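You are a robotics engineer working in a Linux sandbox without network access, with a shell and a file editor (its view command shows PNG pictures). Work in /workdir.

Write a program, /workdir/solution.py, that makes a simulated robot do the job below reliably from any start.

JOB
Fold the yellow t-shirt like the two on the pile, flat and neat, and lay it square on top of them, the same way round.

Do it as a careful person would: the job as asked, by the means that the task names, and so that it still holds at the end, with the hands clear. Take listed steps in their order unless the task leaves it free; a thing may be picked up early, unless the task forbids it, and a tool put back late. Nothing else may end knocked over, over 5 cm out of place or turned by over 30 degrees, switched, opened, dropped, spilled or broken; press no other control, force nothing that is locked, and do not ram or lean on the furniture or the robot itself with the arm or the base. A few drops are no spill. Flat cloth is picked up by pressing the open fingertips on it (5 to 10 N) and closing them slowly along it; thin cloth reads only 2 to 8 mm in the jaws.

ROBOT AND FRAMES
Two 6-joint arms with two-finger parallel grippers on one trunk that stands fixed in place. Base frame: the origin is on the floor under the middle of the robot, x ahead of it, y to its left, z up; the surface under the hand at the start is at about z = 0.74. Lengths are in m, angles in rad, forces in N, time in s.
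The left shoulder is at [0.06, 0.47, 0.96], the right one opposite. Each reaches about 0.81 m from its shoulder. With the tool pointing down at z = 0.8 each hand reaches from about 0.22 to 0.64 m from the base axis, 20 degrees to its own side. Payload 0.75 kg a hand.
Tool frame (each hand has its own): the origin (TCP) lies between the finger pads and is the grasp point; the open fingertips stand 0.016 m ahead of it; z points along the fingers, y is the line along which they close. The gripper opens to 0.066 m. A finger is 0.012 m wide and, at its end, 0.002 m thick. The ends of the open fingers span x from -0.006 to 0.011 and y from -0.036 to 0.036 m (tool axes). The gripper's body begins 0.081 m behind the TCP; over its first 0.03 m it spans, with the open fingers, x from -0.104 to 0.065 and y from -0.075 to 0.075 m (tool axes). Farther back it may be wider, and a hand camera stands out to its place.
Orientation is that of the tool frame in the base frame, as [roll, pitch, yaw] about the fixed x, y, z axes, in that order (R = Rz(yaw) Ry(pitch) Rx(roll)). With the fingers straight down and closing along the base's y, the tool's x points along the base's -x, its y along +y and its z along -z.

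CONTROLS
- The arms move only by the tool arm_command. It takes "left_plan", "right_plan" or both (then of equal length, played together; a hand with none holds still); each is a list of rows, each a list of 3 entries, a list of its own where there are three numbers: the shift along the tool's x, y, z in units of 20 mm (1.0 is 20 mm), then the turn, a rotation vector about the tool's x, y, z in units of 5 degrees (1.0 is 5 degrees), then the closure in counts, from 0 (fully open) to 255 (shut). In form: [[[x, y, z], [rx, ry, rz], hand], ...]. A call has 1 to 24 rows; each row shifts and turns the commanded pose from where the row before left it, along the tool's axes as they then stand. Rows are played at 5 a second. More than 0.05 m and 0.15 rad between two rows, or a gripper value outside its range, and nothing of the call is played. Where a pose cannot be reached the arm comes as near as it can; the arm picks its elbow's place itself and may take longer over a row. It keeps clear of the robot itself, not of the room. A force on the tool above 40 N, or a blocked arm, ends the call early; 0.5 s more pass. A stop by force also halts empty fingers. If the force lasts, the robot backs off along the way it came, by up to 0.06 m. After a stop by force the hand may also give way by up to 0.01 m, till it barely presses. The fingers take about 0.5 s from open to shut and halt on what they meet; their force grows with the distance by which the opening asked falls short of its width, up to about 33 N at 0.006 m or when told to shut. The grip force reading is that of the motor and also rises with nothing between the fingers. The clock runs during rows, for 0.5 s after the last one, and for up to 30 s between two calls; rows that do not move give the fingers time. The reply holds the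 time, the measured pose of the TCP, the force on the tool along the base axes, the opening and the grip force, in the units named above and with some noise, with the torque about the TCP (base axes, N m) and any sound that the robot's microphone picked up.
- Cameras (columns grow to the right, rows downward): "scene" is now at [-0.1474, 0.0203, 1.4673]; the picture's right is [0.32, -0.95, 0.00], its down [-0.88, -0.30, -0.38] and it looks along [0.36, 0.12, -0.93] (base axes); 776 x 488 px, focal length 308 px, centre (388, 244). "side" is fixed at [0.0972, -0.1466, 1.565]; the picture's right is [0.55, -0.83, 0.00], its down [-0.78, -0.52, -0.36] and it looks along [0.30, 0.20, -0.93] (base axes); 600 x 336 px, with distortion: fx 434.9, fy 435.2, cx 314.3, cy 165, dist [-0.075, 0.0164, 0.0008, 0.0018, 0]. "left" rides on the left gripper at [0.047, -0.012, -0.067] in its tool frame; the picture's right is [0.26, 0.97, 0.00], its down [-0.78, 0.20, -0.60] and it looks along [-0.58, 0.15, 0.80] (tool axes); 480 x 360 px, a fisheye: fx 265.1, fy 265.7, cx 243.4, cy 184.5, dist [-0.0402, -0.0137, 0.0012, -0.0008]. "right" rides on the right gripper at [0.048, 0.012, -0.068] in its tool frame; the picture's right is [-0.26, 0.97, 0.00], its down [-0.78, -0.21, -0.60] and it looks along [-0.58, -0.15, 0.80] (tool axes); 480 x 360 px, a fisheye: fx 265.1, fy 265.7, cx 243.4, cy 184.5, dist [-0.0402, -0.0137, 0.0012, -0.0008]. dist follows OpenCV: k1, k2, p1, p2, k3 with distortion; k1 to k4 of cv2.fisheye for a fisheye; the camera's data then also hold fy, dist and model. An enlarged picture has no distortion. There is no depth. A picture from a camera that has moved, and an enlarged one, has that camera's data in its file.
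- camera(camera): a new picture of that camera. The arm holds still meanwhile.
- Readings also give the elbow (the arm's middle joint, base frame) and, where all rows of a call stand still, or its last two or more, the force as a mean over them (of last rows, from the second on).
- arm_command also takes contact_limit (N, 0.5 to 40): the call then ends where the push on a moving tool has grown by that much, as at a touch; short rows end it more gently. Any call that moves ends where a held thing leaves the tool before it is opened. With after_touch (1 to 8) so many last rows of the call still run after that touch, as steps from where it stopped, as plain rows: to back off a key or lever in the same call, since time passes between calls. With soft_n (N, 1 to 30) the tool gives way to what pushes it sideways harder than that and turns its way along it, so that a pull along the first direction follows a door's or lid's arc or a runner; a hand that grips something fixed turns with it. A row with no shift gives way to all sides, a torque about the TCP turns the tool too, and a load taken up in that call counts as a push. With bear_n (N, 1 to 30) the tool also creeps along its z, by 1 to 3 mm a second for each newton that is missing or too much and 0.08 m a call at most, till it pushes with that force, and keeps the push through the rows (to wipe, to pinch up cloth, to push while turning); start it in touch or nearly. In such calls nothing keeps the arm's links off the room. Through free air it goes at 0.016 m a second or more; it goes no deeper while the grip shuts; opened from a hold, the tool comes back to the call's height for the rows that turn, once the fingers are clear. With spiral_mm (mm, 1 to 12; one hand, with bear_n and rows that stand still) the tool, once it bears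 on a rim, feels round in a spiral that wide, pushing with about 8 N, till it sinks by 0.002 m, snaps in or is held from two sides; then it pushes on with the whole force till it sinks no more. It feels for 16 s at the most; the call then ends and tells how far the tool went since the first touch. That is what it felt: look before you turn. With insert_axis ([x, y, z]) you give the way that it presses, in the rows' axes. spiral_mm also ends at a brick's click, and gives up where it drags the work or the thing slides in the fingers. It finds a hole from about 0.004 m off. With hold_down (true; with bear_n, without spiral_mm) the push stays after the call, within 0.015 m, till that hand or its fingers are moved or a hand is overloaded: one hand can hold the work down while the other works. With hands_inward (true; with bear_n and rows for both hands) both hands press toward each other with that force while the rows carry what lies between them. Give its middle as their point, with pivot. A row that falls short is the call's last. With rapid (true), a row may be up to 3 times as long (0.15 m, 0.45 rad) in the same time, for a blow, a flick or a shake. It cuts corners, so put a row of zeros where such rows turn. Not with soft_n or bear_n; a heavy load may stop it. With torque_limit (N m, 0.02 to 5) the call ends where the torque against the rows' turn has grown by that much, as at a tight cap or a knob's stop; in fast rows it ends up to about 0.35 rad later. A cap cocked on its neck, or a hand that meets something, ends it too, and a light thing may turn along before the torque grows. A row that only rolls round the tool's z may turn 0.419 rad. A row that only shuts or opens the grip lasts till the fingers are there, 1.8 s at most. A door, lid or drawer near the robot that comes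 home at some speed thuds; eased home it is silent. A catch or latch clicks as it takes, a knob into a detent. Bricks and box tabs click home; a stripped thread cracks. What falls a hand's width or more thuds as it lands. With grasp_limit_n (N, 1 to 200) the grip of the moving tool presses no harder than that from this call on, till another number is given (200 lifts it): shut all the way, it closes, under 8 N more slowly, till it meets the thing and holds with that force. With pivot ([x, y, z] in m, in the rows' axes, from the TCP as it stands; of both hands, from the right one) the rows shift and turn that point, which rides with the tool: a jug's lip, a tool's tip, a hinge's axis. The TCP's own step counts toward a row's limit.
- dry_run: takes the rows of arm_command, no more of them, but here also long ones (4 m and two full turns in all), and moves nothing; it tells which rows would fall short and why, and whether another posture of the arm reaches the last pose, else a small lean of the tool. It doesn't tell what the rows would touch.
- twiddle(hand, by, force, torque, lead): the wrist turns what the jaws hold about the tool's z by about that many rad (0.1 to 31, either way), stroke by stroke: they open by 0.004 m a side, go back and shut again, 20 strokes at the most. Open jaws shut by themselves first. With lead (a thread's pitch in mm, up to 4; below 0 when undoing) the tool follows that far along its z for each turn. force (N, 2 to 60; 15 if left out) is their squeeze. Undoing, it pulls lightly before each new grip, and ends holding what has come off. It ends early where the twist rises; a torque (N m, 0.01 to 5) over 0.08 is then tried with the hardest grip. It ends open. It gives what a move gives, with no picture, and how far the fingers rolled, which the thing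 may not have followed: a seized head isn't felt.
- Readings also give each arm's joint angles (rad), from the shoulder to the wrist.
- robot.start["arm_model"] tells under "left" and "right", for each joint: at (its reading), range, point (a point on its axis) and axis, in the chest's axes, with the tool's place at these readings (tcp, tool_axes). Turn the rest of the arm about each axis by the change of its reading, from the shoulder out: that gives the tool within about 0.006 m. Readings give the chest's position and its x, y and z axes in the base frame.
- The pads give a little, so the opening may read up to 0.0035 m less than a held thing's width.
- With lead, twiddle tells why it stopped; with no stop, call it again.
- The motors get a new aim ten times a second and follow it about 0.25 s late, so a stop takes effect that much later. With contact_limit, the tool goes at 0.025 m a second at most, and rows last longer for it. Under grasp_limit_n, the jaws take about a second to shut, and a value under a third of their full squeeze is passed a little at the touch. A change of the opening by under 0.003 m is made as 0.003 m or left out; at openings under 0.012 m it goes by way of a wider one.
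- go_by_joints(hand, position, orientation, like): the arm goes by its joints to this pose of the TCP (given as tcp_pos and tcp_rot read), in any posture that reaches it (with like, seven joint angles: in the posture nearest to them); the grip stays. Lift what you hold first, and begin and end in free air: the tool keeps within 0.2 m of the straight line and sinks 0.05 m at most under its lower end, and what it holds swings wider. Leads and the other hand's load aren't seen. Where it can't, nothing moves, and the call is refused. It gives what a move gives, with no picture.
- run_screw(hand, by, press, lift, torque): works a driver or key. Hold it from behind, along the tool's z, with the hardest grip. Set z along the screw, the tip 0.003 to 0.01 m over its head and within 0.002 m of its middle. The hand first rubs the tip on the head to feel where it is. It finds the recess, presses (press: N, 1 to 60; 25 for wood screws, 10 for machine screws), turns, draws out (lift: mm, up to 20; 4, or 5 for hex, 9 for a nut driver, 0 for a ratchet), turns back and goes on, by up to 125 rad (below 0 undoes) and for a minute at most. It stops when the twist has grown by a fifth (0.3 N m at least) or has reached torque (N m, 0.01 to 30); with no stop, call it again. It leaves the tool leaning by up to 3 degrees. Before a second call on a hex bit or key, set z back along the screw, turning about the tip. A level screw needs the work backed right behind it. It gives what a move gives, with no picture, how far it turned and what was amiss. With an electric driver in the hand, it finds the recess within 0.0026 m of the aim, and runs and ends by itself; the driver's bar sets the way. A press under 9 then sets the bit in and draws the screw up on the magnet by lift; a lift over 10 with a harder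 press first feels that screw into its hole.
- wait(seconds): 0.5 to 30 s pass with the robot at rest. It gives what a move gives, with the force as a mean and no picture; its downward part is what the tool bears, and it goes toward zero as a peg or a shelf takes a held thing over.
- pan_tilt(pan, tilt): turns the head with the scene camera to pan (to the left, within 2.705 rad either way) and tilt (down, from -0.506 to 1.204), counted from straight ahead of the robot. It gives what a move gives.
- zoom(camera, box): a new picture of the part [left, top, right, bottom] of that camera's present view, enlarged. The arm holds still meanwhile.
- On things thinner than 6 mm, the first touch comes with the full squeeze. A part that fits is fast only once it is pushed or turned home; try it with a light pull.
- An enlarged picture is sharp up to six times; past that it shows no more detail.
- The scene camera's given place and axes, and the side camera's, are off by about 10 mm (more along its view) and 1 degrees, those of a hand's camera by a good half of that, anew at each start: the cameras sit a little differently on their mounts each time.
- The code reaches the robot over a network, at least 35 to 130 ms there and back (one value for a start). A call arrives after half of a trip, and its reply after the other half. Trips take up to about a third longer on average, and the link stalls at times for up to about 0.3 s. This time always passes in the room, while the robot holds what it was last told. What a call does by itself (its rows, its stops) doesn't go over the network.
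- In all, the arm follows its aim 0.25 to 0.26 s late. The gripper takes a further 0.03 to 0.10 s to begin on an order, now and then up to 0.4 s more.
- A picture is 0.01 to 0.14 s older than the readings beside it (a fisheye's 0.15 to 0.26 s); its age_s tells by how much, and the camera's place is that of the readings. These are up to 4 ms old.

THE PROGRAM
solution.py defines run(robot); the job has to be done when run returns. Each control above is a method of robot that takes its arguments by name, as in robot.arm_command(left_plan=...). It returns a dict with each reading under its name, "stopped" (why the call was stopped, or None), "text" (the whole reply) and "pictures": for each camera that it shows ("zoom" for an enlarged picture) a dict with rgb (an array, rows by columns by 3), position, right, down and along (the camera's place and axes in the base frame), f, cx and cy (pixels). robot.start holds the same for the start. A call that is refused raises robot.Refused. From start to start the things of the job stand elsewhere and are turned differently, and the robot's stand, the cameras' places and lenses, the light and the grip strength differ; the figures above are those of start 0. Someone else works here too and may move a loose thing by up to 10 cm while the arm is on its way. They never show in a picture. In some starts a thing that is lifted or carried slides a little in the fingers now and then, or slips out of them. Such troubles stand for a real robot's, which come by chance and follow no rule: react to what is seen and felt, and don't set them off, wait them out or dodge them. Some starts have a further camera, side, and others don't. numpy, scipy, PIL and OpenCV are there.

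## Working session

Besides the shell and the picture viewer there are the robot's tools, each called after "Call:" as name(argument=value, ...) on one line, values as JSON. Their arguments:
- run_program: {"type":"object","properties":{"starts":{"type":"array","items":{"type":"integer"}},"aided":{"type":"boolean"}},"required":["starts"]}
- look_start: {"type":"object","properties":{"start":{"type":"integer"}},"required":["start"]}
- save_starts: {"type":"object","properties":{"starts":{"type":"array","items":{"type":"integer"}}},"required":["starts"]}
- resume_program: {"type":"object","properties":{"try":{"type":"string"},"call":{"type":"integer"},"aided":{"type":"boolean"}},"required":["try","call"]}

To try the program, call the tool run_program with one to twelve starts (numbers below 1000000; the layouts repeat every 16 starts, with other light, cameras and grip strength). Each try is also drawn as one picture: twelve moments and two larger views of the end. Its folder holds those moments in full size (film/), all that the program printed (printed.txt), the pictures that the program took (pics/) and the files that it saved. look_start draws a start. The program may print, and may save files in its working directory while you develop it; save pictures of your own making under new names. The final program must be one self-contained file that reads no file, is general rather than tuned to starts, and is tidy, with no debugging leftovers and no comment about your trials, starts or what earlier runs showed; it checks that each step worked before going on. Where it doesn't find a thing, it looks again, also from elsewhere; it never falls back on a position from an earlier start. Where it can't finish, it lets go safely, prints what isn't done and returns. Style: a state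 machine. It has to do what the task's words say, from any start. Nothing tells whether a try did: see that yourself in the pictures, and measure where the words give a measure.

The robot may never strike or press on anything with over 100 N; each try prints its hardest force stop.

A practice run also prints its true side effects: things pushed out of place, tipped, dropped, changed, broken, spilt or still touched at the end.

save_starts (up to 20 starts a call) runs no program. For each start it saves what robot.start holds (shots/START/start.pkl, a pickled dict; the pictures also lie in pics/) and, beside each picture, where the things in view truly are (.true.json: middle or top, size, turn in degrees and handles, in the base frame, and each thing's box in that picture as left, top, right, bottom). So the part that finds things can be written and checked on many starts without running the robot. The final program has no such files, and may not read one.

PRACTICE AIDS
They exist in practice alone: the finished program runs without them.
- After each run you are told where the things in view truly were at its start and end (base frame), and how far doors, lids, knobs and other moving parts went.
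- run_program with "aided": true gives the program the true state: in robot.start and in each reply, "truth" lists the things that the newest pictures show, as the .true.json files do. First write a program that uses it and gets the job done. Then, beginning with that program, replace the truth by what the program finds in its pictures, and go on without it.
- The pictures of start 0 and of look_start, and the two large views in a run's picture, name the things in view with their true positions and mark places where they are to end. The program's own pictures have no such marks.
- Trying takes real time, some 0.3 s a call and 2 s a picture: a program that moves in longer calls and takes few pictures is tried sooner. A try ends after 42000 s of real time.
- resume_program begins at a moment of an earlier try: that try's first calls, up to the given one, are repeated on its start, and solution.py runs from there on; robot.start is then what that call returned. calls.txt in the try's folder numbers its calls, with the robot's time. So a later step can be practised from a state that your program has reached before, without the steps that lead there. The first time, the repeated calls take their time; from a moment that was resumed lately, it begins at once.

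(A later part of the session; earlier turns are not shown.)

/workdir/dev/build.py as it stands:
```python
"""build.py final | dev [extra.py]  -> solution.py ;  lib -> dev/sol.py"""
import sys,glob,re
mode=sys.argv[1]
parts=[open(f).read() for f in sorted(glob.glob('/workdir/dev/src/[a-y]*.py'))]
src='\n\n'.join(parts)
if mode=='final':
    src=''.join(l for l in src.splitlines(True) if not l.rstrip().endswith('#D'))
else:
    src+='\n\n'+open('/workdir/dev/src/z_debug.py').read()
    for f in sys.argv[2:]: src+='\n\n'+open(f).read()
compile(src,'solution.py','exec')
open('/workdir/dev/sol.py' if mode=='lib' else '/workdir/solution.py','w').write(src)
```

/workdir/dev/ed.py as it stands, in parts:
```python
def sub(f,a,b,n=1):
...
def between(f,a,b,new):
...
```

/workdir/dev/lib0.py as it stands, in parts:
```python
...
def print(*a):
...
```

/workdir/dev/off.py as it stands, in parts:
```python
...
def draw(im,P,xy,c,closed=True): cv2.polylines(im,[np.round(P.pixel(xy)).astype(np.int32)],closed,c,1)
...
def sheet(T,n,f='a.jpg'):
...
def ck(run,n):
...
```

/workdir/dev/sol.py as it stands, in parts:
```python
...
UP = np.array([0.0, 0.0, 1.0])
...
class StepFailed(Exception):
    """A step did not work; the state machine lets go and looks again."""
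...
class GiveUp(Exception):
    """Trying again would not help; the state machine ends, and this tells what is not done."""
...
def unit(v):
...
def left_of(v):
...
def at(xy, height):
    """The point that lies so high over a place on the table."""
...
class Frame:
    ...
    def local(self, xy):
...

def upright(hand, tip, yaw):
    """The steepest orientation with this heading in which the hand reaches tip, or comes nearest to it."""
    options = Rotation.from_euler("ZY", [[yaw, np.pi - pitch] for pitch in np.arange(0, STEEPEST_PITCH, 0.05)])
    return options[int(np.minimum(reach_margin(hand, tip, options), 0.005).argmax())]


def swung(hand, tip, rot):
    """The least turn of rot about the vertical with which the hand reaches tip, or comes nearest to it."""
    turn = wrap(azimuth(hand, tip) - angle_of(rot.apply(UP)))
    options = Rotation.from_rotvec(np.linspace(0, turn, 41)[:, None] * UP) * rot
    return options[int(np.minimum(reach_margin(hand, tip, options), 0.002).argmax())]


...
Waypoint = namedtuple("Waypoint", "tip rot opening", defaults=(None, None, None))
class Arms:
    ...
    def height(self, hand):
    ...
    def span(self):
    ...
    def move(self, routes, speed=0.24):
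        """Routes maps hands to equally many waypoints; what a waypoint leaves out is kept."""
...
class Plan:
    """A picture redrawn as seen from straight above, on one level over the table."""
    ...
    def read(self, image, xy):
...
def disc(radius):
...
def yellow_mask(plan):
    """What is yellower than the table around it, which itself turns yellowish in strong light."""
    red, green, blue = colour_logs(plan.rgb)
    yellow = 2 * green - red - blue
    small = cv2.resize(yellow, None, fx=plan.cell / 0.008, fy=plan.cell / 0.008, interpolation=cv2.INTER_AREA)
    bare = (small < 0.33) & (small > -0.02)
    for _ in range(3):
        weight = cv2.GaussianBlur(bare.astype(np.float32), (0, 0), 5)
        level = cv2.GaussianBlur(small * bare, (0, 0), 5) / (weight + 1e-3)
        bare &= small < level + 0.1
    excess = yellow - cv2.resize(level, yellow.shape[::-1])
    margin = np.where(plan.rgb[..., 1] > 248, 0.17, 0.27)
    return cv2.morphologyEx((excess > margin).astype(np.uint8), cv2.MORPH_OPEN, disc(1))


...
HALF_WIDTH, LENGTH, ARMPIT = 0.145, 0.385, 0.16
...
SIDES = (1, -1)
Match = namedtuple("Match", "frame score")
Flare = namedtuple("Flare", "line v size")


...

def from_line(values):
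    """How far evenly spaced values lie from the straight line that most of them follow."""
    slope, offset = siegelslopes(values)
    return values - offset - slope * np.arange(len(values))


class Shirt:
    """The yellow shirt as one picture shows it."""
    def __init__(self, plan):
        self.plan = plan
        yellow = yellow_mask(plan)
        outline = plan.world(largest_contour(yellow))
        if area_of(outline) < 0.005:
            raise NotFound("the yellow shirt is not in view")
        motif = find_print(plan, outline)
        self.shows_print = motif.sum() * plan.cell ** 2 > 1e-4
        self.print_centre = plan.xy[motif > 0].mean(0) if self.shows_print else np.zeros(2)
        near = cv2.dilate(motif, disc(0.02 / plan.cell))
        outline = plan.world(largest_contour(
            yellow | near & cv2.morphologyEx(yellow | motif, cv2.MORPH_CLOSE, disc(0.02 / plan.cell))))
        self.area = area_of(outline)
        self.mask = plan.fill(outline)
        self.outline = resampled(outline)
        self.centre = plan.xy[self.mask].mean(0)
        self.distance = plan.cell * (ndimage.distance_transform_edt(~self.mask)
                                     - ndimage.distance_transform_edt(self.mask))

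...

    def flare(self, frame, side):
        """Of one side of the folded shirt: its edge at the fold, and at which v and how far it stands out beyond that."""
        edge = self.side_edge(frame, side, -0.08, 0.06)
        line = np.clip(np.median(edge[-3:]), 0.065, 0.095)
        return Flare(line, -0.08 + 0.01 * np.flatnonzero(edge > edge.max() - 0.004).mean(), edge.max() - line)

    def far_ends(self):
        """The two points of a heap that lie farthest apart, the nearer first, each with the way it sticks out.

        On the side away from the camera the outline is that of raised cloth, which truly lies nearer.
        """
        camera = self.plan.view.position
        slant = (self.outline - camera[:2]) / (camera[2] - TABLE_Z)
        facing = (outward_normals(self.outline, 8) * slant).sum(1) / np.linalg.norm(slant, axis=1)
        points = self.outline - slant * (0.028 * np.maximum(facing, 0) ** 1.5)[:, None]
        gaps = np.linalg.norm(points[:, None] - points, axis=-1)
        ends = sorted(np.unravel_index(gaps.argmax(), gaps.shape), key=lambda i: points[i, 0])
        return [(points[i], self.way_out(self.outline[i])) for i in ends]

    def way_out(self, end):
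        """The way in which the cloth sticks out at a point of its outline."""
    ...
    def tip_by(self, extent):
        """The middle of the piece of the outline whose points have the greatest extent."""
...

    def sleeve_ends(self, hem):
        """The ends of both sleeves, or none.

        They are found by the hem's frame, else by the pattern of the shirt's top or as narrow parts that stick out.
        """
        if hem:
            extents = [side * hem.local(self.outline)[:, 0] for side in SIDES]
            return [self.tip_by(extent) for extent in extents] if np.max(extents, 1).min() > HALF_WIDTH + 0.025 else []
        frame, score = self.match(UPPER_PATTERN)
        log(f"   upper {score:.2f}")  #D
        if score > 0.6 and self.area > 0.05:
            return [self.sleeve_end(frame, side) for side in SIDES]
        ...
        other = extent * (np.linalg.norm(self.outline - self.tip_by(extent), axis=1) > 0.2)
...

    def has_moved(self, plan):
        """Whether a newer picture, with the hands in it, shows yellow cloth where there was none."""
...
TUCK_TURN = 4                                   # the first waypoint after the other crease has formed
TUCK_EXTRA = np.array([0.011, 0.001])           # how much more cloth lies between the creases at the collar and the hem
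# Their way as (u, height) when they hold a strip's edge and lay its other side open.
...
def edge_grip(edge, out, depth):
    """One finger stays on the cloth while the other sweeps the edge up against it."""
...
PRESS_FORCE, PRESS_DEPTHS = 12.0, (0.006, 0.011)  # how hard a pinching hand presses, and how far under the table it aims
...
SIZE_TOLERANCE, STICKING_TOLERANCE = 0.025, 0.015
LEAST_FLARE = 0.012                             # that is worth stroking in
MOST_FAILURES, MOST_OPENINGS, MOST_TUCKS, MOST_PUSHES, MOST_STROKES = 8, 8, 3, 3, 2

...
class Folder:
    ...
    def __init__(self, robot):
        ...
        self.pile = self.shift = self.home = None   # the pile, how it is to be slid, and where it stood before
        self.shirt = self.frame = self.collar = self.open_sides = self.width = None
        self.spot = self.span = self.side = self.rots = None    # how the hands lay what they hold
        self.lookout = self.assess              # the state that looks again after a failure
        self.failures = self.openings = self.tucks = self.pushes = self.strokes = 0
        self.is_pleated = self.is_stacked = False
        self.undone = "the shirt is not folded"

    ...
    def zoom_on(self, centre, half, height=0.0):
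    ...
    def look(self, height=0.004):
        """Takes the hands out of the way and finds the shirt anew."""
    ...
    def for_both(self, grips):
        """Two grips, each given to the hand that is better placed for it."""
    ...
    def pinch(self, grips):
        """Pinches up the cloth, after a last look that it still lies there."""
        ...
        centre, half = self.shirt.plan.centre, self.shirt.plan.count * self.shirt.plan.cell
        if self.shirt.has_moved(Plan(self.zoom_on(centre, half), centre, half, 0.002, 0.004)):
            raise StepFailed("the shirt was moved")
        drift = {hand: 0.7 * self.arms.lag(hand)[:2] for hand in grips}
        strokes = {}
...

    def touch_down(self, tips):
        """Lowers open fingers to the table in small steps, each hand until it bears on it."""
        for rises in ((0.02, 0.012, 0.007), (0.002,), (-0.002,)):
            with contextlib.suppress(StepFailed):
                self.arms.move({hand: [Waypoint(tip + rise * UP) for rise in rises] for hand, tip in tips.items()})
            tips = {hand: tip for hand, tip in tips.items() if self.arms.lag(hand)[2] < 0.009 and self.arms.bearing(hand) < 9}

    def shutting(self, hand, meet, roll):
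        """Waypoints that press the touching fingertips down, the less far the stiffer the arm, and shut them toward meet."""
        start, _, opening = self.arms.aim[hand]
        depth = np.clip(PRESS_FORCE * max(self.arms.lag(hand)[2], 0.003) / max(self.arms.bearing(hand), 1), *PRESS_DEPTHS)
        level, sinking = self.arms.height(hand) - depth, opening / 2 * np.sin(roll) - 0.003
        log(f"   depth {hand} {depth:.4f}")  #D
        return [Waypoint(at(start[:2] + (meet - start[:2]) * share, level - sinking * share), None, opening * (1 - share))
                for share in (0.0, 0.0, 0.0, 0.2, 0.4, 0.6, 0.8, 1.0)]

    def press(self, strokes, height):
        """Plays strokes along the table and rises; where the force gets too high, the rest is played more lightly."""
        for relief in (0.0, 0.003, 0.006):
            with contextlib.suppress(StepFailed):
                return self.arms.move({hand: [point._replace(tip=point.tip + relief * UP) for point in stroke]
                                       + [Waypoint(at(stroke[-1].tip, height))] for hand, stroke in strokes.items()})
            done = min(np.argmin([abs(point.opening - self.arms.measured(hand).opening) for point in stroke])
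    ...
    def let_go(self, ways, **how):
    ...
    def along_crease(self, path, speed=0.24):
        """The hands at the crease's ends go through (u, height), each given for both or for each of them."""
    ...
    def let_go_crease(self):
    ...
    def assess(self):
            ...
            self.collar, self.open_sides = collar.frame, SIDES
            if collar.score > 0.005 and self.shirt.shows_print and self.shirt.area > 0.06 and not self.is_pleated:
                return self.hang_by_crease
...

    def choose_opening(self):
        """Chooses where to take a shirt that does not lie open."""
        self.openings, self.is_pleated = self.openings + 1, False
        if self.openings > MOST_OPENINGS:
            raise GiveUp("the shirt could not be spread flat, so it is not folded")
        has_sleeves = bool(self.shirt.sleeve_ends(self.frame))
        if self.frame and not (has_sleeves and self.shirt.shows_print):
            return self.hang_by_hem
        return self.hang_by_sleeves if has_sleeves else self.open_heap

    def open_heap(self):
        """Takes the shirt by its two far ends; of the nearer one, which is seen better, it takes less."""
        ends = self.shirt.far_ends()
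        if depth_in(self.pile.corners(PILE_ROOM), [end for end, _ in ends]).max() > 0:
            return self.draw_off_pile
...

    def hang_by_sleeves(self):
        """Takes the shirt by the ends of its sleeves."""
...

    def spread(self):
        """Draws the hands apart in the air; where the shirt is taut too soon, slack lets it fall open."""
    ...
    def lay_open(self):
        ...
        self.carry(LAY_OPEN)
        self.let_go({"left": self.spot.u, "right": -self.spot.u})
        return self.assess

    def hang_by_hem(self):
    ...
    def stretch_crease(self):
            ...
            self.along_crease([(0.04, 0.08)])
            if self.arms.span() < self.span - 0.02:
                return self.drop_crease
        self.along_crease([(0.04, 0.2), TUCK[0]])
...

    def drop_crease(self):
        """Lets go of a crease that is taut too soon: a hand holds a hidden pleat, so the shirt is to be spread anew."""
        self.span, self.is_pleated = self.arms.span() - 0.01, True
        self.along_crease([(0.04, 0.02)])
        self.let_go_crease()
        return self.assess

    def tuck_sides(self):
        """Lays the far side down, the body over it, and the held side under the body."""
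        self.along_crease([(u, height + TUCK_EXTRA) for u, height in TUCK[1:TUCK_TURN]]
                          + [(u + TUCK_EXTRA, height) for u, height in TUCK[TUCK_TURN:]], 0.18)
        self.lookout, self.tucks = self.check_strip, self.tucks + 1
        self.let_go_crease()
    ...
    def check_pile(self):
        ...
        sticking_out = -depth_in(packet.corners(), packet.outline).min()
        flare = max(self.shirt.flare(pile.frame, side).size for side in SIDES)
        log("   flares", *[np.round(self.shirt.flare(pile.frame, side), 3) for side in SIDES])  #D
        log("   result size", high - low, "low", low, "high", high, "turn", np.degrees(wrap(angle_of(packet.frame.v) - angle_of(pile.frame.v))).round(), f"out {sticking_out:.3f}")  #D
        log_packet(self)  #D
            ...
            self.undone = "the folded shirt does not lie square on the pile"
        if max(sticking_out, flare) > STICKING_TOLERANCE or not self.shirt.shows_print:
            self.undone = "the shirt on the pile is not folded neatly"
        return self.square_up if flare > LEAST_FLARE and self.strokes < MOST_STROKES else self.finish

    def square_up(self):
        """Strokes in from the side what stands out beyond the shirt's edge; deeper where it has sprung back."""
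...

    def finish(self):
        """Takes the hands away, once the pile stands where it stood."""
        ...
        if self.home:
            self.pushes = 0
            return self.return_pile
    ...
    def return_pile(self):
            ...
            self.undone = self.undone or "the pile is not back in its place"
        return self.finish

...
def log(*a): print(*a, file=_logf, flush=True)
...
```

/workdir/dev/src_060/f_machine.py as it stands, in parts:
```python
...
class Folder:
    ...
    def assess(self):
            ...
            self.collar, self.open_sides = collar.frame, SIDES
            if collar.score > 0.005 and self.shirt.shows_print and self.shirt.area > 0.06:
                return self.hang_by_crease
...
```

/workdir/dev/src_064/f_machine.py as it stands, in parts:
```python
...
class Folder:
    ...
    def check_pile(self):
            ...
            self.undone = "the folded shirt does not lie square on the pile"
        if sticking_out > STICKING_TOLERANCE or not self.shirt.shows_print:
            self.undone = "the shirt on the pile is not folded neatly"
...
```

View /workdir/tmp/a.jpg

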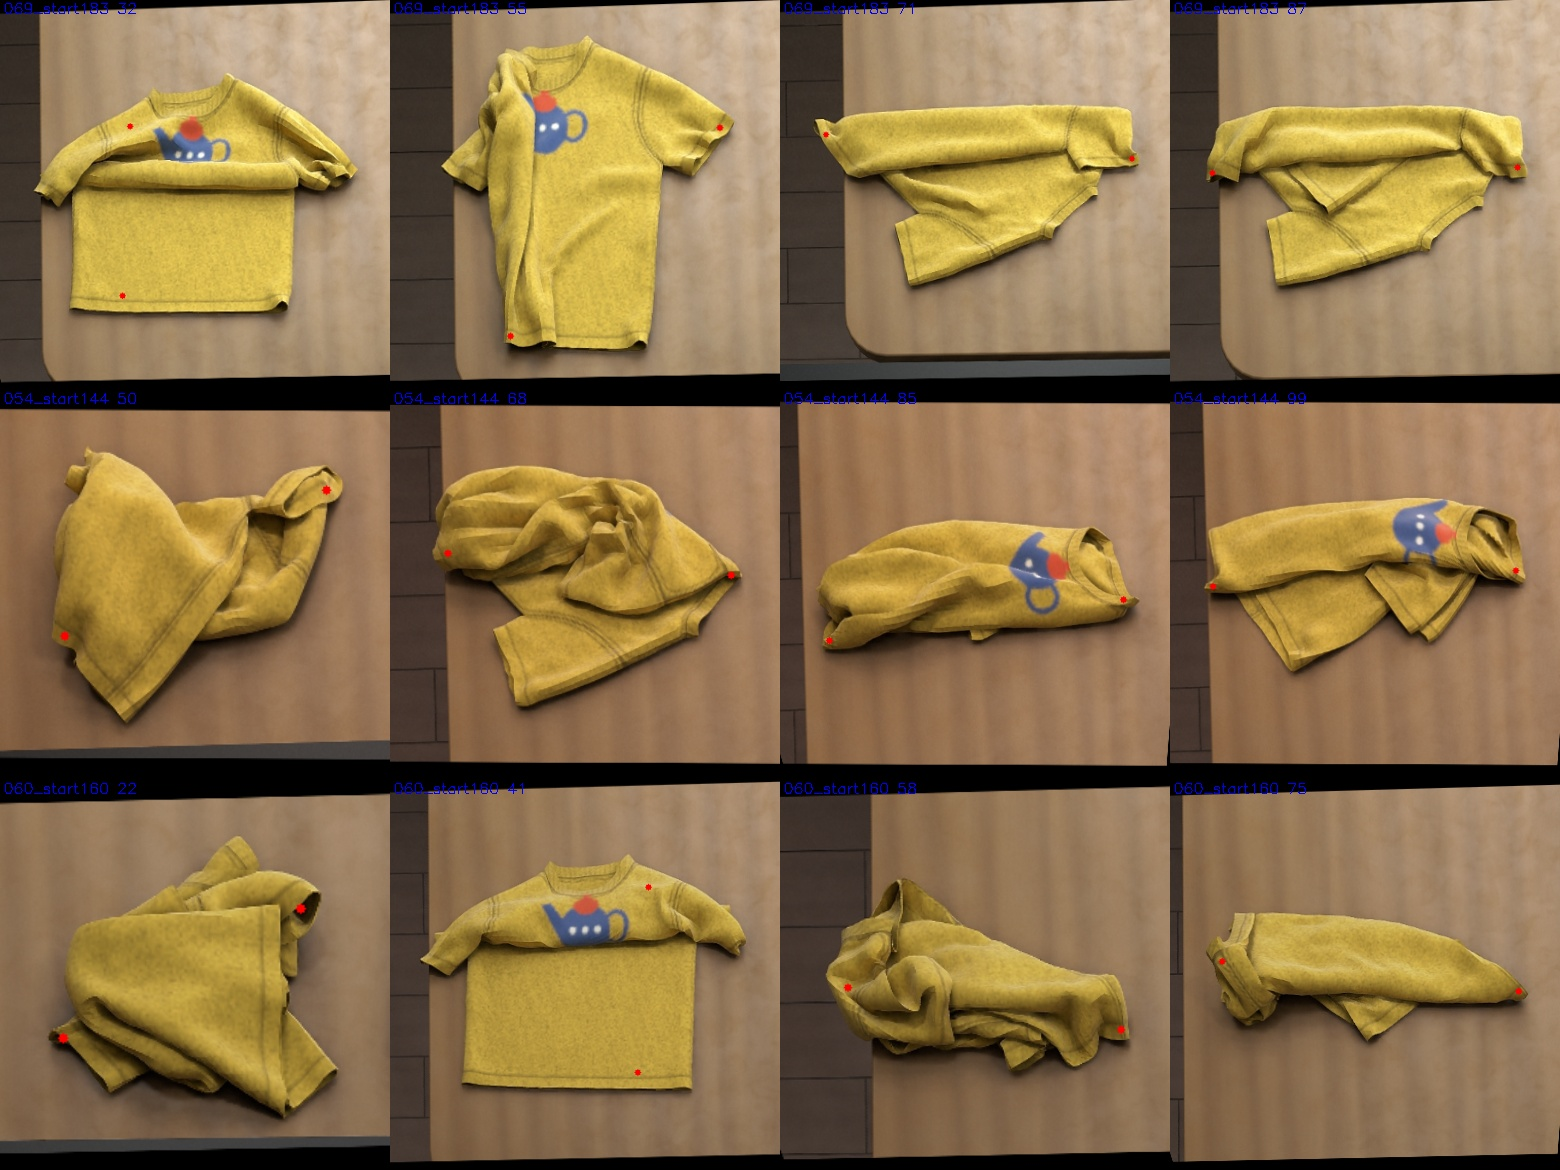

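```bash
cd /workdir; awk '/STATE assess call=107/,0' runs/069_start183/log.txt | cut -c1-200 | grep -v "pile ends" | head -70; cd dev; python3 pick.py 4 390 069_start183:4,8,9,10
```

```text
STATE assess call=107 t=141.4 real=2512
  . t=143.9 real=2517 n=10 l:[0.241 0.504 1.007] lag[ 1  4 -3] F[ 1  1 -4] o=32.5 r:[ 0.238 -0.5    1.008] lag[-2  0 -2] F[-1  0 -6] o=32.1
   hem 0.64 area 0.063 print False frame [0.198 0.019] [0.993 0.12 ]
STATE choose_opening call=111 t=143.9 real=2521
   upper 0.58
STATE hang_by_sleeves call=111 t=143.9 real=2521
   upper 0.58
   pinch left meet [0.521 0.194] place [0.522 0.214] cost 0.20 fingers [ 0.284 -0.126 -0.951] y [ 0.119  0.988 -0.095] right meet [ 0.507 -0.193] place [ 0.499 -0.212] cost 0.35 fingers [ 0.309 -0.028
  . t=147.8 real=2527 n=11 l:[0.524 0.214 0.798] lag[ 2  0 13] F[-5  3  3] o=40.5 r:[ 0.5   -0.219  0.784] lag[ 1 -8 -1] F[-9 -5  2] o=40.3
  . t=149.1 real=2537 n=3 l:[0.527 0.212 0.765] lag[ 6 -2 16] F[1 0 4] o=40.5 r:[ 0.497 -0.212  0.749] lag[ 0 -6  0] F[-8 -6  4] o=40.3
  . t=149.8 real=2544 n=1 r:[ 0.498 -0.211  0.747] lag[ 0 -4  3] F[-4 -3  6] o=40.3
  . t=150.6 real=2553 n=1 r:[ 0.498 -0.21   0.744] lag[ 1 -3  4] F[-4 -3  4] o=40.3
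   roll left -6.0 T[0.11, 0.31, 0.07] right -5.6 T[-0.13, 0.18, -0.11]
   depth left 0.0110
   depth right 0.0110
  . t=152.9 real=2586 n=9 l:[0.52  0.196 0.769] lag[ 1  2 -1] F[-2  1 -6] o=0.0 r:[ 0.501 -0.196  0.759] lag[ -5  -8 -11] F[-1  0 -6] o=2.1
   RETRY ['left']
  . t=155.3 real=2615 n=9 l:[0.525 0.213 0.76 ] lag[ 4 -1  4] F[ 8 -5 -6] o=39.9
  . t=156.1 real=2625 n=1 l:[0.522 0.214 0.757] lag[1 0 1] F[10 -7 -6] o=39.9
  . t=157.3 real=2636 n=3 l:[0.524 0.21  0.76 ] lag[ 2  1 11] F[-8  4  3] o=39.9
   roll left -8.9 T[0.13, 0.27, 0.02]
   depth left 0.0110
  . t=159.6 real=2660 n=9 l:[0.519 0.191 0.766] lag[-1  2 -4] F[ 1  0 -7] o=0.0
   RETRY ['left']
  . t=162.1 real=2689 n=9 l:[0.523 0.208 0.756] lag[ 1 -1  0] F[10 -5 -7] o=40.5
  . t=163.0 real=2701 n=1 l:[0.524 0.208 0.766] lag[ 2 -1 10] F[-8  6  3] o=40.5
  . t=164.2 real=2714 n=3 l:[0.525 0.206 0.761] lag[ 2  2 12] F[-7  4  3] o=40.5
   roll left -2.3 T[0.12, 0.29, 0.07]
   depth left 0.0110
  . t=166.5 real=2744 n=9 l:[0.519 0.188 0.765] lag[-2  4 -5] F[ 0  1 -7] o=0.0
   RETRY ['left']
  . t=168.9 real=2778 n=9 l:[0.524 0.203 0.756] lag[ 1 -1  0] F[ 8 -5 -9] o=39.7
  . t=169.8 real=2791 n=2 l:[0.524 0.204 0.757] lag[1 0 1] F[11 -6 -7] o=39.7
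  . t=171.0 real=2807 n=3 l:[0.526 0.201 0.76 ] lag[ 3  2 11] F[-8  4  4] o=39.7
   roll left -11.5 T[0.18, 0.28, -0.09]
   depth left 0.0110
  . t=173.3 real=2841 n=9 l:[0.521 0.181 0.767] lag[-1  2 -3] F[ 1  0 -8] o=0.0
   FAILED the left hand holds no cloth
STATE recover call=129 t=173.3 real=2841
STATE release call=129 t=173.3 real=2841
  . t=175.3 real=2867 n=4 l:[0.519 0.204 0.888] lag[-2  0 -2] F[ 1  0 -6] o=31.9
  . t=176.9 real=2880 n=4 r:[ 0.505 -0.215  0.878] lag[ -1  -2 -12] F[ 2  0 -6] o=31.9
   by joints left [ 0.001  0.001 -0.002] None [-0.496, -0.719, 0.0, 2.321, 0.274, 1.443, -1.216]
   by joints right [ 0.    -0.001 -0.001] None [-0.457, -0.682, 0.0, 2.302, 0.272, 1.407, -1.185]
STATE assess call=133 t=181.3 real=2889
  . t=182.3 real=2892 n=2 l:[0.24  0.501 1.008] lag[ 0  1 -2] F[4 1 1] o=31.9 r:[ 0.24  -0.5    1.008] lag[ 0  0 -2] F[ 3 -1  3] o=31.9
   hem 0.64 area 0.063 print False frame [0.198 0.02 ] [0.993 0.117]
STATE choose_opening call=137 t=182.3 real=2895
   upper 0.58
STATE open_heap call=137 t=182.3 real=2895
Traceback (most recent call last):
  File "solution.py", line 1786, in run
    try: Folder(Counted(robot)).run()
         ~~~~~~~~~~~~~~~~~~~~~~~~~~^^
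  File "solution.py", line 1660, in run
    checkpoint(self, state)  #D
    ~~~~~~~~~~^^^^^^^^^^^^^
  File "solution.py", line 1783, in checkpoint
    if t>LIMIT and state.__name__ in ('open_heap','hang_by_sleeves','hang_by_hem','hang_by_crease') or t>LIMIT+70: raise KeyboardInterrupt
                                                                                                                   ^^^^^^^^^^^^^^^^^^^^^^^
KeyboardInterrupt
```

View /workdir/tmp/a.jpg

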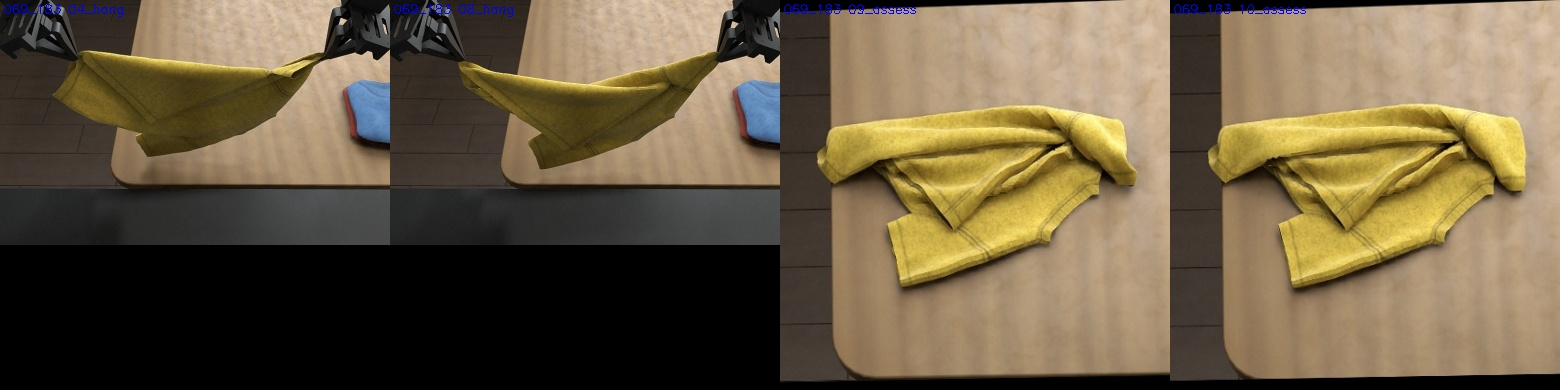

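```bash
cd /workdir/dev; cat > touch.py <<'E'
import sys,re,glob,numpy as np
R=[]
for f in sorted(sum([glob.glob(f'/workdir/runs/{r}_start*/log.txt') for r in sys.argv[1:]],[])):
    L=open(f).read().splitlines(); last={}; st=''
    for i,l in enumerate(L):
        if l.startswith('STATE'): st=l.split()[1]
        for h,p,lag,F,o in re.findall(r'([lr]):\[([^\]]*)\] lag\[([^\]]*)\] F\[([^\]]*)\] o=([\d.]+)',l): last[h]=(np.array(p.split(),float),np.array(lag.split(),float),np.array(F.split(),float),float(o))
        if l.startswith('   roll'):
            for h in re.findall(r'(left|right) ',l):
                h=h[0]; o=None; stop=False
                for k in L[i+1:i+12]:
                    if 'TEXT' in k: stop=True
                    g=re.search(h+r':\[[^\]]*\] lag\[[^\]]*\] F\[[^\]]*\] o=([\d.]+)',k)
                    if g and float(g.group(1))<12: o=float(g.group(1)); break
                R.append((f.split('/')[3][-3:],st,h,round(1000*(last[h][0][2]-.74)),int(last[h][1][2]),int(last[h][2][2]),o,stop))
for st in ('open_heap','hang_by_sleeves','hang_by_crease','take_strip'):
    print(st)
    for h in 'lr':
        print(h,' '.join(f"{r[0]}:z{r[3]},l{r[4]},F{r[5]}>{r[6]}{'!' if r[7] else ''}" for r in R if r[1]==st and r[2]==h))
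E
python3 touch.py 064 069
```

```text
open_heap
l 164:z4,l6,F8>2.9 165:z2,l4,F5>3.1 166:z3,l5,F11>2.2! 167:z3,l5,F5>2.3! 168:z5,l7,F9>3.0 169:z4,l6,F10>3.2 170:z10,l3,F15>3.4 171:z6,l8,F11>3.2 172:z8,l10,F12>3.2 173:z10,l8,F25>2.0 174:z3,l5,F10>3.3! 175:z4,l6,F10>3.3 176:z5,l7,F10>3.8 177:z14,l12,F19>2.1 178:z6,l8,F17>3.2 179:z2,l4,F12>4.3! 180:z3,l5,F6>2.6 181:z1,l3,F5>2.8 182:z3,l5,F16>2.9 183:z1,l3,F4>2.9 183:z4,l6,F2>2.1 183:z2,l4,F6>2.7! 183:z2,l4,F7>0.0 183:z14,l12,F7>0.0 183:z20,l13,F6>1.5 184:z3,l5,F13>1.8 185:z3,l5,F12>3.3 187:z6,l8,F14>2.7
r 164:z3,l5,F4>2.3 165:z12,l10,F9>2.0 166:z1,l3,F5>2.4! 167:z8,l6,F13>1.1! 168:z8,l10,F10>1.9 169:z4,l6,F10>2.0 170:z-3,l-1,F14>1.9 171:z2,l4,F7>2.1 172:z13,l11,F13>1.9 173:z5,l7,F10>1.9 174:z5,l7,F8>2.6! 175:z1,l3,F4>2.2 176:z7,l9,F10>2.2 177:z6,l8,F8>2.3 178:z1,l3,F6>2.2 179:z4,l6,F18>1.5! 180:z0,l2,F4>2.2 181:z12,l10,F10>1.8 182:z1,l3,F5>2.6 183:z9,l7,F14>2.1 183:z10,l8,F16>4.0 183:z8,l6,F14>2.5! 183:z8,l10,F13>3.2 184:z8,l10,F11>1.3 185:z6,l8,F16>2.5 187:z3,l5,F8>2.0
hang_by_sleeves
l 170:z-8,l-8,F4>0.0 170:z-6,l-6,F4>0.0 170:z-7,l-7,F4>0.0 170:z-7,l-7,F4>0.0 183:z25,l16,F4>0.0 183:z20,l11,F3>0.0 183:z21,l12,F3>0.0 183:z20,l11,F4>0.0
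r 170:z1,l1,F16>2.3 183:z4,l4,F4>2.1
hang_by_crease
l 164:z7,l9,F10>4.2 165:z5,l7,F8>3.4 166:z5,l7,F8>3.5 167:z4,l6,F8>2.9 168:z9,l11,F11>4.6 169:z8,l10,F10>3.6 171:z5,l7,F7>3.2 172:z5,l7,F8>3.2 173:z3,l5,F7>3.2 174:z6,l8,F10>2.9 175:z6,l8,F8>4.4 176:z2,l4,F6>2.9 177:z3,l5,F6>2.3 177:z3,l5,F5>3.7 178:z5,l7,F7>4.0 180:z7,l9,F8>3.7 181:z6,l8,F9>4.4 182:z6,l8,F7>3.4 183:z5,l7,F7>4.4 184:z8,l10,F11>3.5 185:z8,l10,F10>3.4 187:z4,l6,F8>3.5
r 164:z7,l9,F10>3.8 165:z6,l8,F10>3.4 166:z4,l6,F7>5.0 167:z5,l7,F11>2.3 167:z4,l6,F11>3.4 168:z7,l9,F7>2.7 169:z5,l7,F6>3.2 171:z7,l9,F7>3.2 172:z8,l10,F9>0.0 172:z8,l10,F9>1.9 172:z7,l9,F8>3.0 173:z3,l5,F7>2.9 174:z8,l10,F8>2.9 175:z8,l10,F10>3.0 176:z2,l4,F7>2.9 177:z6,l8,F8>3.9 178:z8,l10,F8>4.2 180:z5,l7,F8>4.1 181:z6,l8,F9>3.9 182:z4,l6,F7>4.4 183:z4,l6,F11>2.3 183:z4,l6,F11>3.6 184:z6,l8,F6>3.2 185:z5,l7,F7>3.2 187:z5,l7,F8>3.1
take_strip
l 164:z7,l9,F11>6.7 165:z6,l8,F10>6.8 166:z7,l9,F15>6.8 167:z2,l4,F6>6.5 168:z6,l8,F9>6.5 169:z5,l7,F8>5.2 169:z5,l7,F10>6.4 171:z9,l11,F13>6.3 172:z10,l12,F14>7.0 173:z12,l10,F12>6.1 174:z7,l9,F12>6.2 175:z7,l9,F13>6.7 176:z8,l10,F11>6.5 177:z18,l11,F9>5.3 178:z7,l9,F10>7.0 180:z5,l7,F8>5.6 181:z7,l9,F10>5.1 181:z8,l10,F13>5.3 182:z8,l10,F11>6.5 184:z6,l8,F12>5.0 184:z7,l9,F13>6.5 185:z3,l5,F9>6.0 187:z8,l10,F10>7.2
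r 164:z2,l4,F6>6.5 165:z14,l12,F12>5.1 165:z15,l13,F12>5.4 166:z5,l7,F6>7.0 167:z14,l12,F14>4.9 167:z15,l13,F14>5.0 167:z13,l11,F13>7.6 168:z11,l9,F8>6.5 169:z9,l11,F10>5.6 171:z4,l6,F8>6.3 172:z18,l11,F10>6.2 173:z12,l10,F10>4.8 173:z13,l11,F12>4.9 173:z12,l10,F10>6.1 174:z10,l12,F9>6.8 175:z4,l6,F9>6.3 176:z15,l13,F12>5.5 177:z12,l10,F10>5.7 178:z3,l5,F6>6.7 180:z1,l3,F6>7.0 181:z13,l11,F11>5.1 181:z15,l13,F12>6.9 182:z3,l5,F8>6.2 184:z11,l9,F9>5.7 185:z9,l11,F10>6.7 187:z5,l7,F8>7.4
```

```bash
cd /workdir/dev; cat ed.py; cat > e1.py <<'E'
from ed import *
# no strokes
between(M,'    def square_up(self):','    def finish(self):','')
sub(M,'''        flare = max(self.shirt.flare(pile.frame, side).size for side in SIDES)
        log("   flares", *[np.round(self.shirt.flare(pile.frame, side), 3) for side in SIDES])  #D
''','')
sub(M,'if max(sticking_out, flare) > STICKING_TOLERANCE','if sticking_out > STICKING_TOLERANCE')
sub(M,'        return self.square_up if flare > LEAST_FLARE and self.strokes < MOST_STROKES else self.finish','        return self.finish')
sub(M,'''LEAST_FLARE = 0.012                             # that is worth stroking in
MOST_FAILURES, MOST_OPENINGS, MOST_TUCKS, MOST_PUSHES, MOST_STROKES = 8, 8, 3, 3, 2''','MOST_FAILURES, MOST_OPENINGS, MOST_TUCKS, MOST_PUSHES = 8, 10, 3, 3')
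sub(M,'self.pushes = self.strokes = 0','self.pushes = 0')
between(D,'    def flare(self, frame, side):','    def far_ends(self):','')
sub(D,'Flare = namedtuple("Flare", "line v size")\n','')
between(A,'def upright(hand, tip, yaw):','def swung(','')
sub(P,'np.array([0.011, 0.001])           #','np.array([0.01, -0.002])           #')
E
python3 e1.py; grep -n "upright\|flare\|strokes" src/*.py; cat x_par.py x_run.py x_var.py x_e.py
```

```text
def sub(f,a,b,n=1):
    s=open(f).read(); assert s.count(a)>=1,(f,a); assert n==0 or s.count(a)==n,(f,a,s.count(a)); open(f,'w').write(s.replace(a,b))
def between(f,a,b,new):
    s=open(f).read(); i=s.index(a); j=s.index(b,i); open(f,'w').write(s[:i]+new+s[j:])
A,B,C,D,P,M=['/workdir/dev/src/'+n+'.py' for n in('a_base','b_camera','c_scene','d_shirt','e_plan','f_machine')]
src/f_machine.py:128:        strokes = {}
src/f_machine.py:137:                self.press({hand: strokes[hand][::-1] for hand in shifts}, 0.016)
src/f_machine.py:142:            strokes = {hand: self.shutting(hand, grips[hand].meet + shift, grips[hand].roll) for hand, shift in shifts.items()}
src/f_machine.py:143:            self.press(strokes, 0.03)
src/f_machine.py:162:    def press(self, strokes, height):
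src/f_machine.py:163:        """Plays strokes along the table and rises; where the force gets too high, the rest is played more lightly."""
src/f_machine.py:167:                                       + [Waypoint(at(stroke[-1].tip, height))] for hand, stroke in strokes.items()})
src/f_machine.py:169:                       for hand, stroke in strokes.items())
src/f_machine.py:170:            strokes = {hand: stroke[done:] for hand, stroke in strokes.items()}

_checkpoint=checkpoint
def checkpoint(m,state):
    _checkpoint(m,state)
    t=m.arms.reading['time_s']
    if t>LIMIT and state.__name__ in ('open_heap','hang_by_sleeves','hang_by_hem','hang_by_crease') or t>LIMIT+70: raise KeyboardInterrupt
def run(robot):
    globals().update(VARIANTS.get(start_no(),{}))
    try: Folder(Counted(robot)).run()
    except BaseException:
        import traceback; log(traceback.format_exc()[-900:])
LIMIT=150
VARIANTS={}
def sheet_of(m, tag):
    m.see_packet(); f = m.pile.frame
    g = np.stack(np.meshgrid(np.arange(-150,150,.75),np.arange(-150,150,.75)),-1)/1000; W = f.world(g)
    im = np.ascontiguousarray(m.shirt.plan.view.sample(np.dstack([W,np.full(W.shape[:2],TABLE_Z+.055)])))
    cv2.rectangle(im,(80,67),(320,333),(255,0,0),1); _shots.pop(); keep(im, tag); log_packet(m)
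def stroke(m, side, v, goal, height, pitch=.25):
    f = m.pile.frame; hand = nearer_hand(f.origin); own = sides_for(f.v)[hand]
    rot = tool_rotation(angle_of(-own*f.u), pitch if side != own else 0.0)
    P = lambda u, h: Waypoint(at(f.world([side*(u+.008), v]), PILE_HEIGHT+h), rot, .05)
    m.arms.move({hand: [P(.125,.1)]}); m.arms.move({hand: [P(.125,height+.01), P(.12,height)]}, .12)
    m.arms.move({hand: [P(goal,height)]*2}, .06); log('   at', 1000*f.local(m.arms.measured(hand).tip), m.arms.height(hand)-PILE_HEIGHT)
    keep(m.zoom_on(f.origin,.15,.05).rgb,'push')
    m.arms.move({hand: [P(goal+.02,height+.01), P(goal+.025,.1)]}, .12)
def run(robot):
    k=variant(); G=globals()
    try:
        m,s=resumed(robot,['064_start164','064_start174'][k%2],[78,91][k%2]); m.state_name='x'
        if k==0: stroke(m,1,-.025,.058,.004); sheet_of(m,'58'); stroke(m,1,-.005,.05,.004); sheet_of(m,'50')
        if k==1: stroke(m,1,-.055,.068,.008); sheet_of(m,'68'); stroke(m,1,-.045,.055,.008); sheet_of(m,'55')
    except Exception:
        import traceback; log(traceback.format_exc())
```

```bash
cd /workdir/dev; cat > e2.py <<'E'
from ed import *
between(M,'    def touch_down(self, tips):','    def press(self','''    def touch_down(self, tips):
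        """Lowers open fingers in small steps until each hand bears on the table; farther where it hangs over its aim."""
        arms = self.arms
        for rises in ((0.02, 0.012, 0.007), (0.002,), (-0.002,), (-0.007,), (-0.012,), (-0.017,)):
            with contextlib.suppress(StepFailed):
                arms.move({hand: [Waypoint(tip + rise * UP) for rise in rises] for hand, tip in tips.items()})
            tips = {hand: tip for hand, tip in tips.items()
                    if rises[-1] > 0 and arms.lag(hand)[2] < 0.009 and arms.bearing(hand) < 9
                    or arms.height(hand) > 0.01 and arms.bearing(hand) < 3.5}

    def shutting(self, hand, meet, roll):
        """Waypoints that press the fingertips down, the less far the stiffer the arm, and shut them toward meet."""
        start, _, opening = self.arms.aim[hand]
        lag, bearing = self.arms.lag(hand)[2], self.arms.bearing(hand)
        depth = np.clip(PRESS_FORCE * max(lag, 0.003) / max(bearing, 1), *PRESS_DEPTHS)
        level = self.arms.height(hand) - max(depth, lag + 0.001 * (6 - max(bearing, 0)))
        sinking = opening / 2 * np.sin(roll) - 0.003
        log(f"   depth {hand} {depth:.4f} {self.arms.height(hand) - level:.4f}")  #D
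        return [Waypoint(at(start[:2] + (meet - start[:2]) * share, level - sinking * share), None, opening * (1 - share))
                for share in (0.0, 0.0, 0.0, 0.2, 0.4, 0.6, 0.8, 1.0)]

''')
sub(M,'''        if self.shirt.has_moved(Plan(self.zoom_on(centre, half), centre, half, 0.002, 0.004)):
            raise StepFailed("the shirt was moved")
''','''        self.seemed_moved = not self.seemed_moved and self.shirt.has_moved(
            Plan(self.zoom_on(centre, half), centre, half, 0.002, 0.004))
        if self.seemed_moved:
            raise StepFailed("the shirt seems to have been moved")
''')
sub(M,'        self.is_pleated = self.is_stacked = False\n','        self.seemed_moved = self.was_drawn_out = self.is_stacked = False\n')
sub(M,'self.shirt.area > 0.06 and not self.is_pleated:','self.shirt.area > 0.06:')
sub(M,'self.open_sides = self.width = None','self.open_sides = self.ends = self.width = None')
between(M,'    def choose_opening(self):','    def open_heap(self):','''    def choose_opening(self):
        """Chooses where to take a shirt that does not lie open."""
        self.openings += 1
        if self.openings > MOST_OPENINGS:
            raise GiveUp("the shirt could not be spread flat, so it is not folded")
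        self.ends = self.shirt.sleeve_ends(self.frame)
        if self.frame and not (self.ends and self.shirt.shows_print):
            return self.hang_by_hem
        if self.was_drawn_out and not self.ends:
            self.ends = self.shirt.neighbouring_corners()
        self.was_drawn_out = False
        return self.hang_by_ends if self.ends else self.open_heap

''')
between(M,'    def hang_by_sleeves(self):','    def spread(self):','''    def hang_by_ends(self):
        """Takes the shirt by the ends of its sleeves, or by two other corners that lie free."""
        self.pinch(self.for_both([edge_grip(end, self.shirt.way_out(end), 0.022) for end in self.ends]))
        return self.spread

''')
sub(M,'''        self.let_go({"left": self.spot.u, "right": -self.spot.u})
''','''        self.let_go({"left": self.spot.u, "right": -self.spot.u})
        self.was_drawn_out = True
''')
sub(M,'            if self.arms.span() < self.span - 0.02:\n                return self.drop_crease','            if self.arms.span() < self.span - 0.02 and self.openings < MOST_OPENINGS:\n                return self.drop_crease')
between(M,'    def drop_crease(self):','    def tuck_sides(self):','''    def drop_crease(self):
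        """Lets go of a crease that is taut too soon: a hand holds a hidden pleat, so the shirt is to be spread anew."""
        self.span, self.openings = self.arms.span() - 0.01, self.openings + 1
        self.along_crease([(0.01, 0.05), (-0.02, 0.02)])
        self.let_go_crease()
        if self.open_sides != SIDES:
            return self.assess
        self.look()
        self.ends = self.shirt.widest_points(self.spot)
        return self.hang_by_ends

''')
sub(D,'''        near = cv2.dilate(motif, disc(0.02 / plan.cell))
''','''        near = cv2.dilate(motif | find_islands(plan, yellow), disc(0.02 / plan.cell))
''')
sub(D,'''def from_line(values):''','''def find_islands(plan, yellow):
    """The larger yellow patches beside the largest one, which a band of glare may have cut off from it."""
    labels, _ = ndimage.label(yellow, np.ones((3, 3)))
    areas = np.bincount(labels.ravel())[1:] * plan.cell ** 2
    return np.isin(labels, np.flatnonzero((areas > 3e-4) & (areas < areas.max())) + 1).astype(np.uint8)


def from_line(values):''')
sub(D,'''        if hem:
            extents = [side * hem.local(self.outline)[:, 0] for side in SIDES]
            return [self.tip_by(extent) for extent in extents] if np.max(extents, 1).min() > HALF_WIDTH + 0.025 else []
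''','''        if hem:
            ends = self.widest_points(hem)
            return ends if np.abs(hem.local(ends)[:, 0]).min() > HALF_WIDTH + 0.021 else []
''')
sub(D,'''    def sleeve_ends(self, hem):''','''    def widest_points(self, frame):
        """Where the shirt reaches out farthest to each side."""
        return [self.tip_by(side * frame.local(self.outline)[:, 0]) for side in SIDES]

    def neighbouring_corners(self):
        """Of a shirt laid down from a diagonal: the corner that hung lowest and the farther end; or none."""
        ends = [end for end, _ in self.far_ends()]
        aside = np.abs((self.outline - ends[0]) @ left_of(unit(ends[1] - ends[0])))
        corner = self.tip_by(aside)
        return [corner, max(ends, key=lambda end: np.linalg.norm(end - corner))] if aside.max() > 0.07 else []

    def sleeve_ends(self, hem):''')
E
python3 e2.py; sed -i 's/hang_by_sleeves/hang_by_ends/' x_run.py; python3 build.py lib x_par.py; cat > isl.py <<'E'
from off import *
T=[];n=0
for d in sorted(glob.glob('/workdir/runs/0[56][0-9]_start*')):
    run=d.split('/')[-1]
    if not os.path.exists(d+'/log.txt'): continue
    L=open(d+'/log.txt').read()
    for c in sorted(set(re.findall(r'STATE (?:hang_by_crease|choose_opening|hang_by_edge|take_strip|finish) call=(\d+)',L))):
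        try: m=ck(run,int(c)); old=m.shirt; new=Shirt(old.plan)
        except Exception as e: continue
        n+=1
        if abs(new.area-old.area)>5e-5:
            print(run,c,round(old.area,4),round(new.area,4)); im=old.plan.rgb[:,:,::-1].copy(); draw(im,old.plan,old.outline,(0,0,255)); draw(im,old.plan,new.outline,(255,0,0)); T.append(cv2.resize(im,(380,380)))
print(n); sheet(T[:12],4)
E
python3 isl.py
```

```text
054_start146 70 0.0292 0.032
054_start151 75 0.0514 0.0515
054_start151 86 0.0511 0.0513
054_start151 97 0.0512 0.0513
060_start162 72 0.03 0.0328
069_start179 103 0.0892 0.0922
069_start179 109 0.0892 0.0922
069_start179 33 0.0892 0.0922
069_start179 43 0.0891 0.0922
069_start179 53 0.0892 0.0922
069_start179 63 0.0892 0.0922
069_start179 73 0.0892 0.0922
069_start179 83 0.0892 0.0923
069_start179 93 0.0891 0.0922
268
```

View /workdir/tmp/a.jpg

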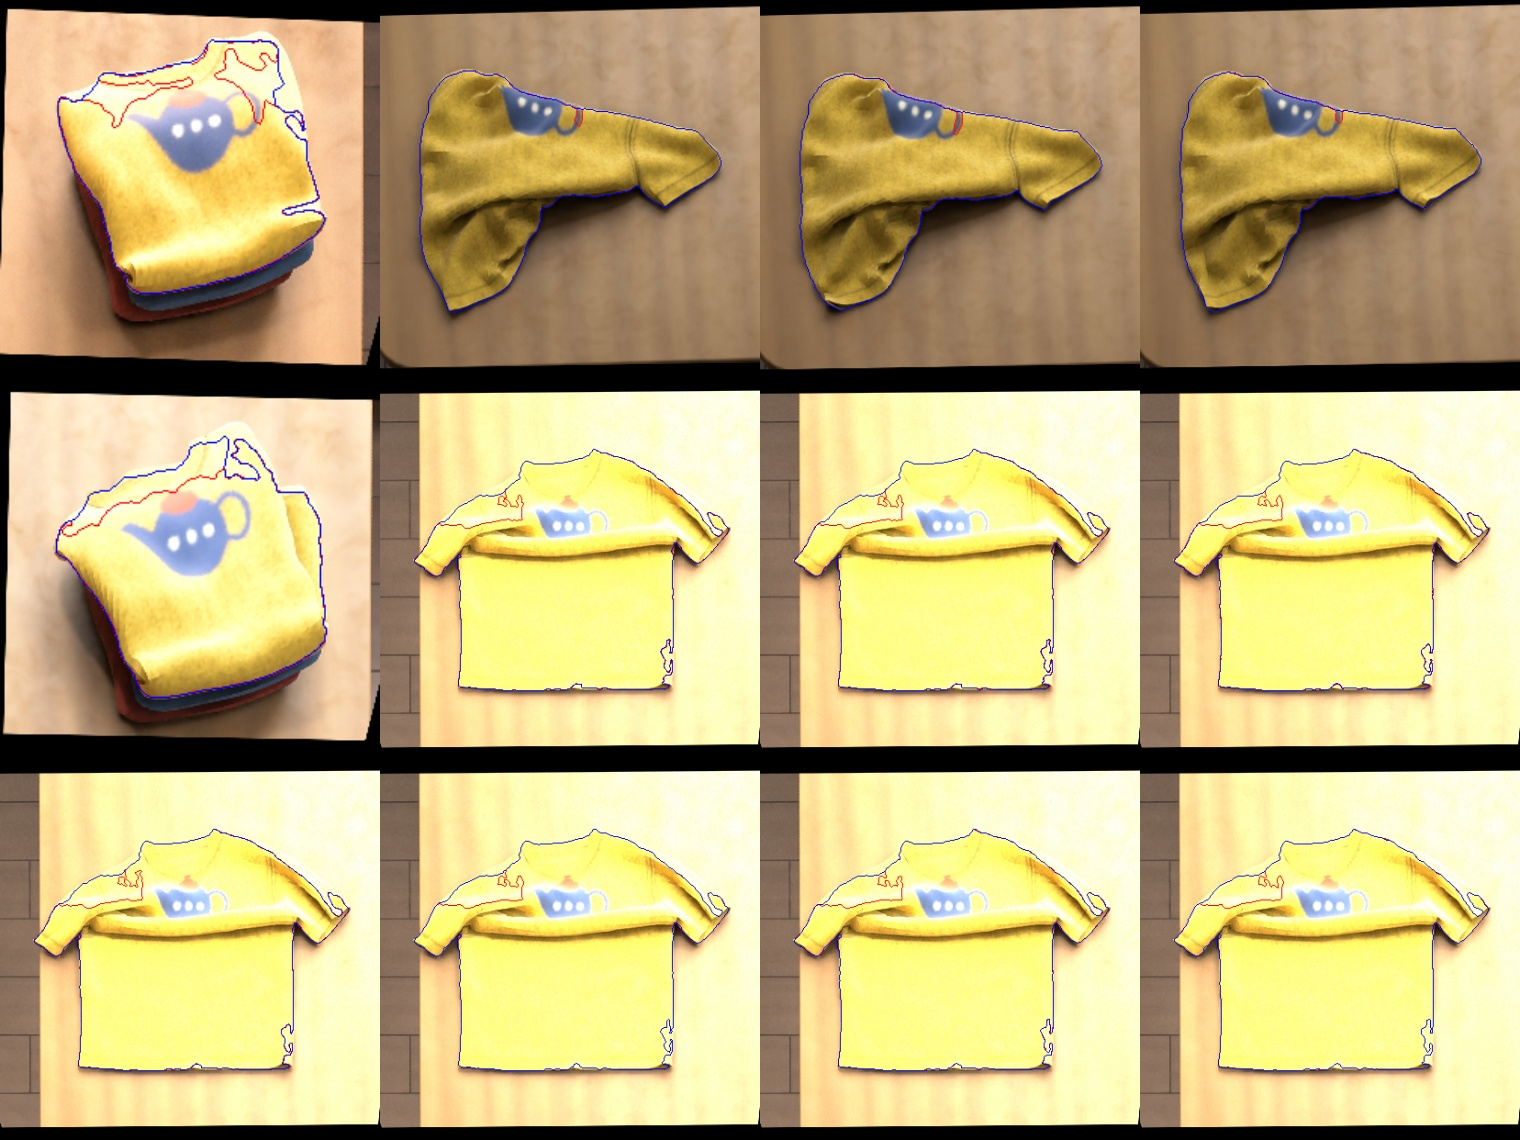

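```bash
cd /workdir/dev; cat > e3.py <<'E'
from ed import *
between(D,'def find_islands(plan, yellow):','def from_line(','')
sub(D,'motif | find_islands(plan, yellow)','motif')
sub(C,'''    margin = np.where(plan.rgb[..., 1] > 248, 0.17, 0.27)
    return cv2.morphologyEx((excess > margin).astype(np.uint8), cv2.MORPH_OPEN, disc(1))
''','''    glare = plan.rgb[..., 1] > 248
    mask = cv2.morphologyEx((excess > np.where(glare, 0.17, 0.27)).astype(np.uint8), cv2.MORPH_OPEN, disc(1))
    return mask | glare & cv2.morphologyEx(mask, cv2.MORPH_CLOSE, disc(0.015 / plan.cell))
''')
sub(C,'"""What is yellower than the table around it, which itself turns yellowish in strong light."""','"""What is yellower than the table around it, which turns yellowish in strong light; gaps in glare are closed."""')
E
python3 e3.py; python3 build.py lib x_par.py; sed -i "s/for c in sorted(set(re.findall(r'STATE (?:hang_by_crease|choose_opening|hang_by_edge|take_strip|finish) call=(\\\\d+)',L))):/for c in sorted(set(re.findall(r'STATE (?:hang_by_crease|choose_opening|hang_by_edge|take_strip|finish) call=(\\\\d+)',L)),key=int)[:5 if '179' not in run else 2]:/; s/sheet(T\[:12\],4)/sheet(T[:20],5)/; s/(380,380)/(310,310)/" isl.py; python3 isl.py
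```

```text
054_start146 14 0.0297 0.03
054_start146 70 0.0292 0.0324
054_start147 12 0.0293 0.0294
060_start157 23 0.0288 0.0289
060_start157 34 0.0288 0.0289
060_start157 45 0.0288 0.0289
060_start157 56 0.0289 0.0289
060_start162 12 0.0307 0.0307
060_start162 31 0.0974 0.0977
060_start162 72 0.03 0.0331
069_start179 12 0.028 0.0286
069_start179 33 0.0892 0.093
223
```

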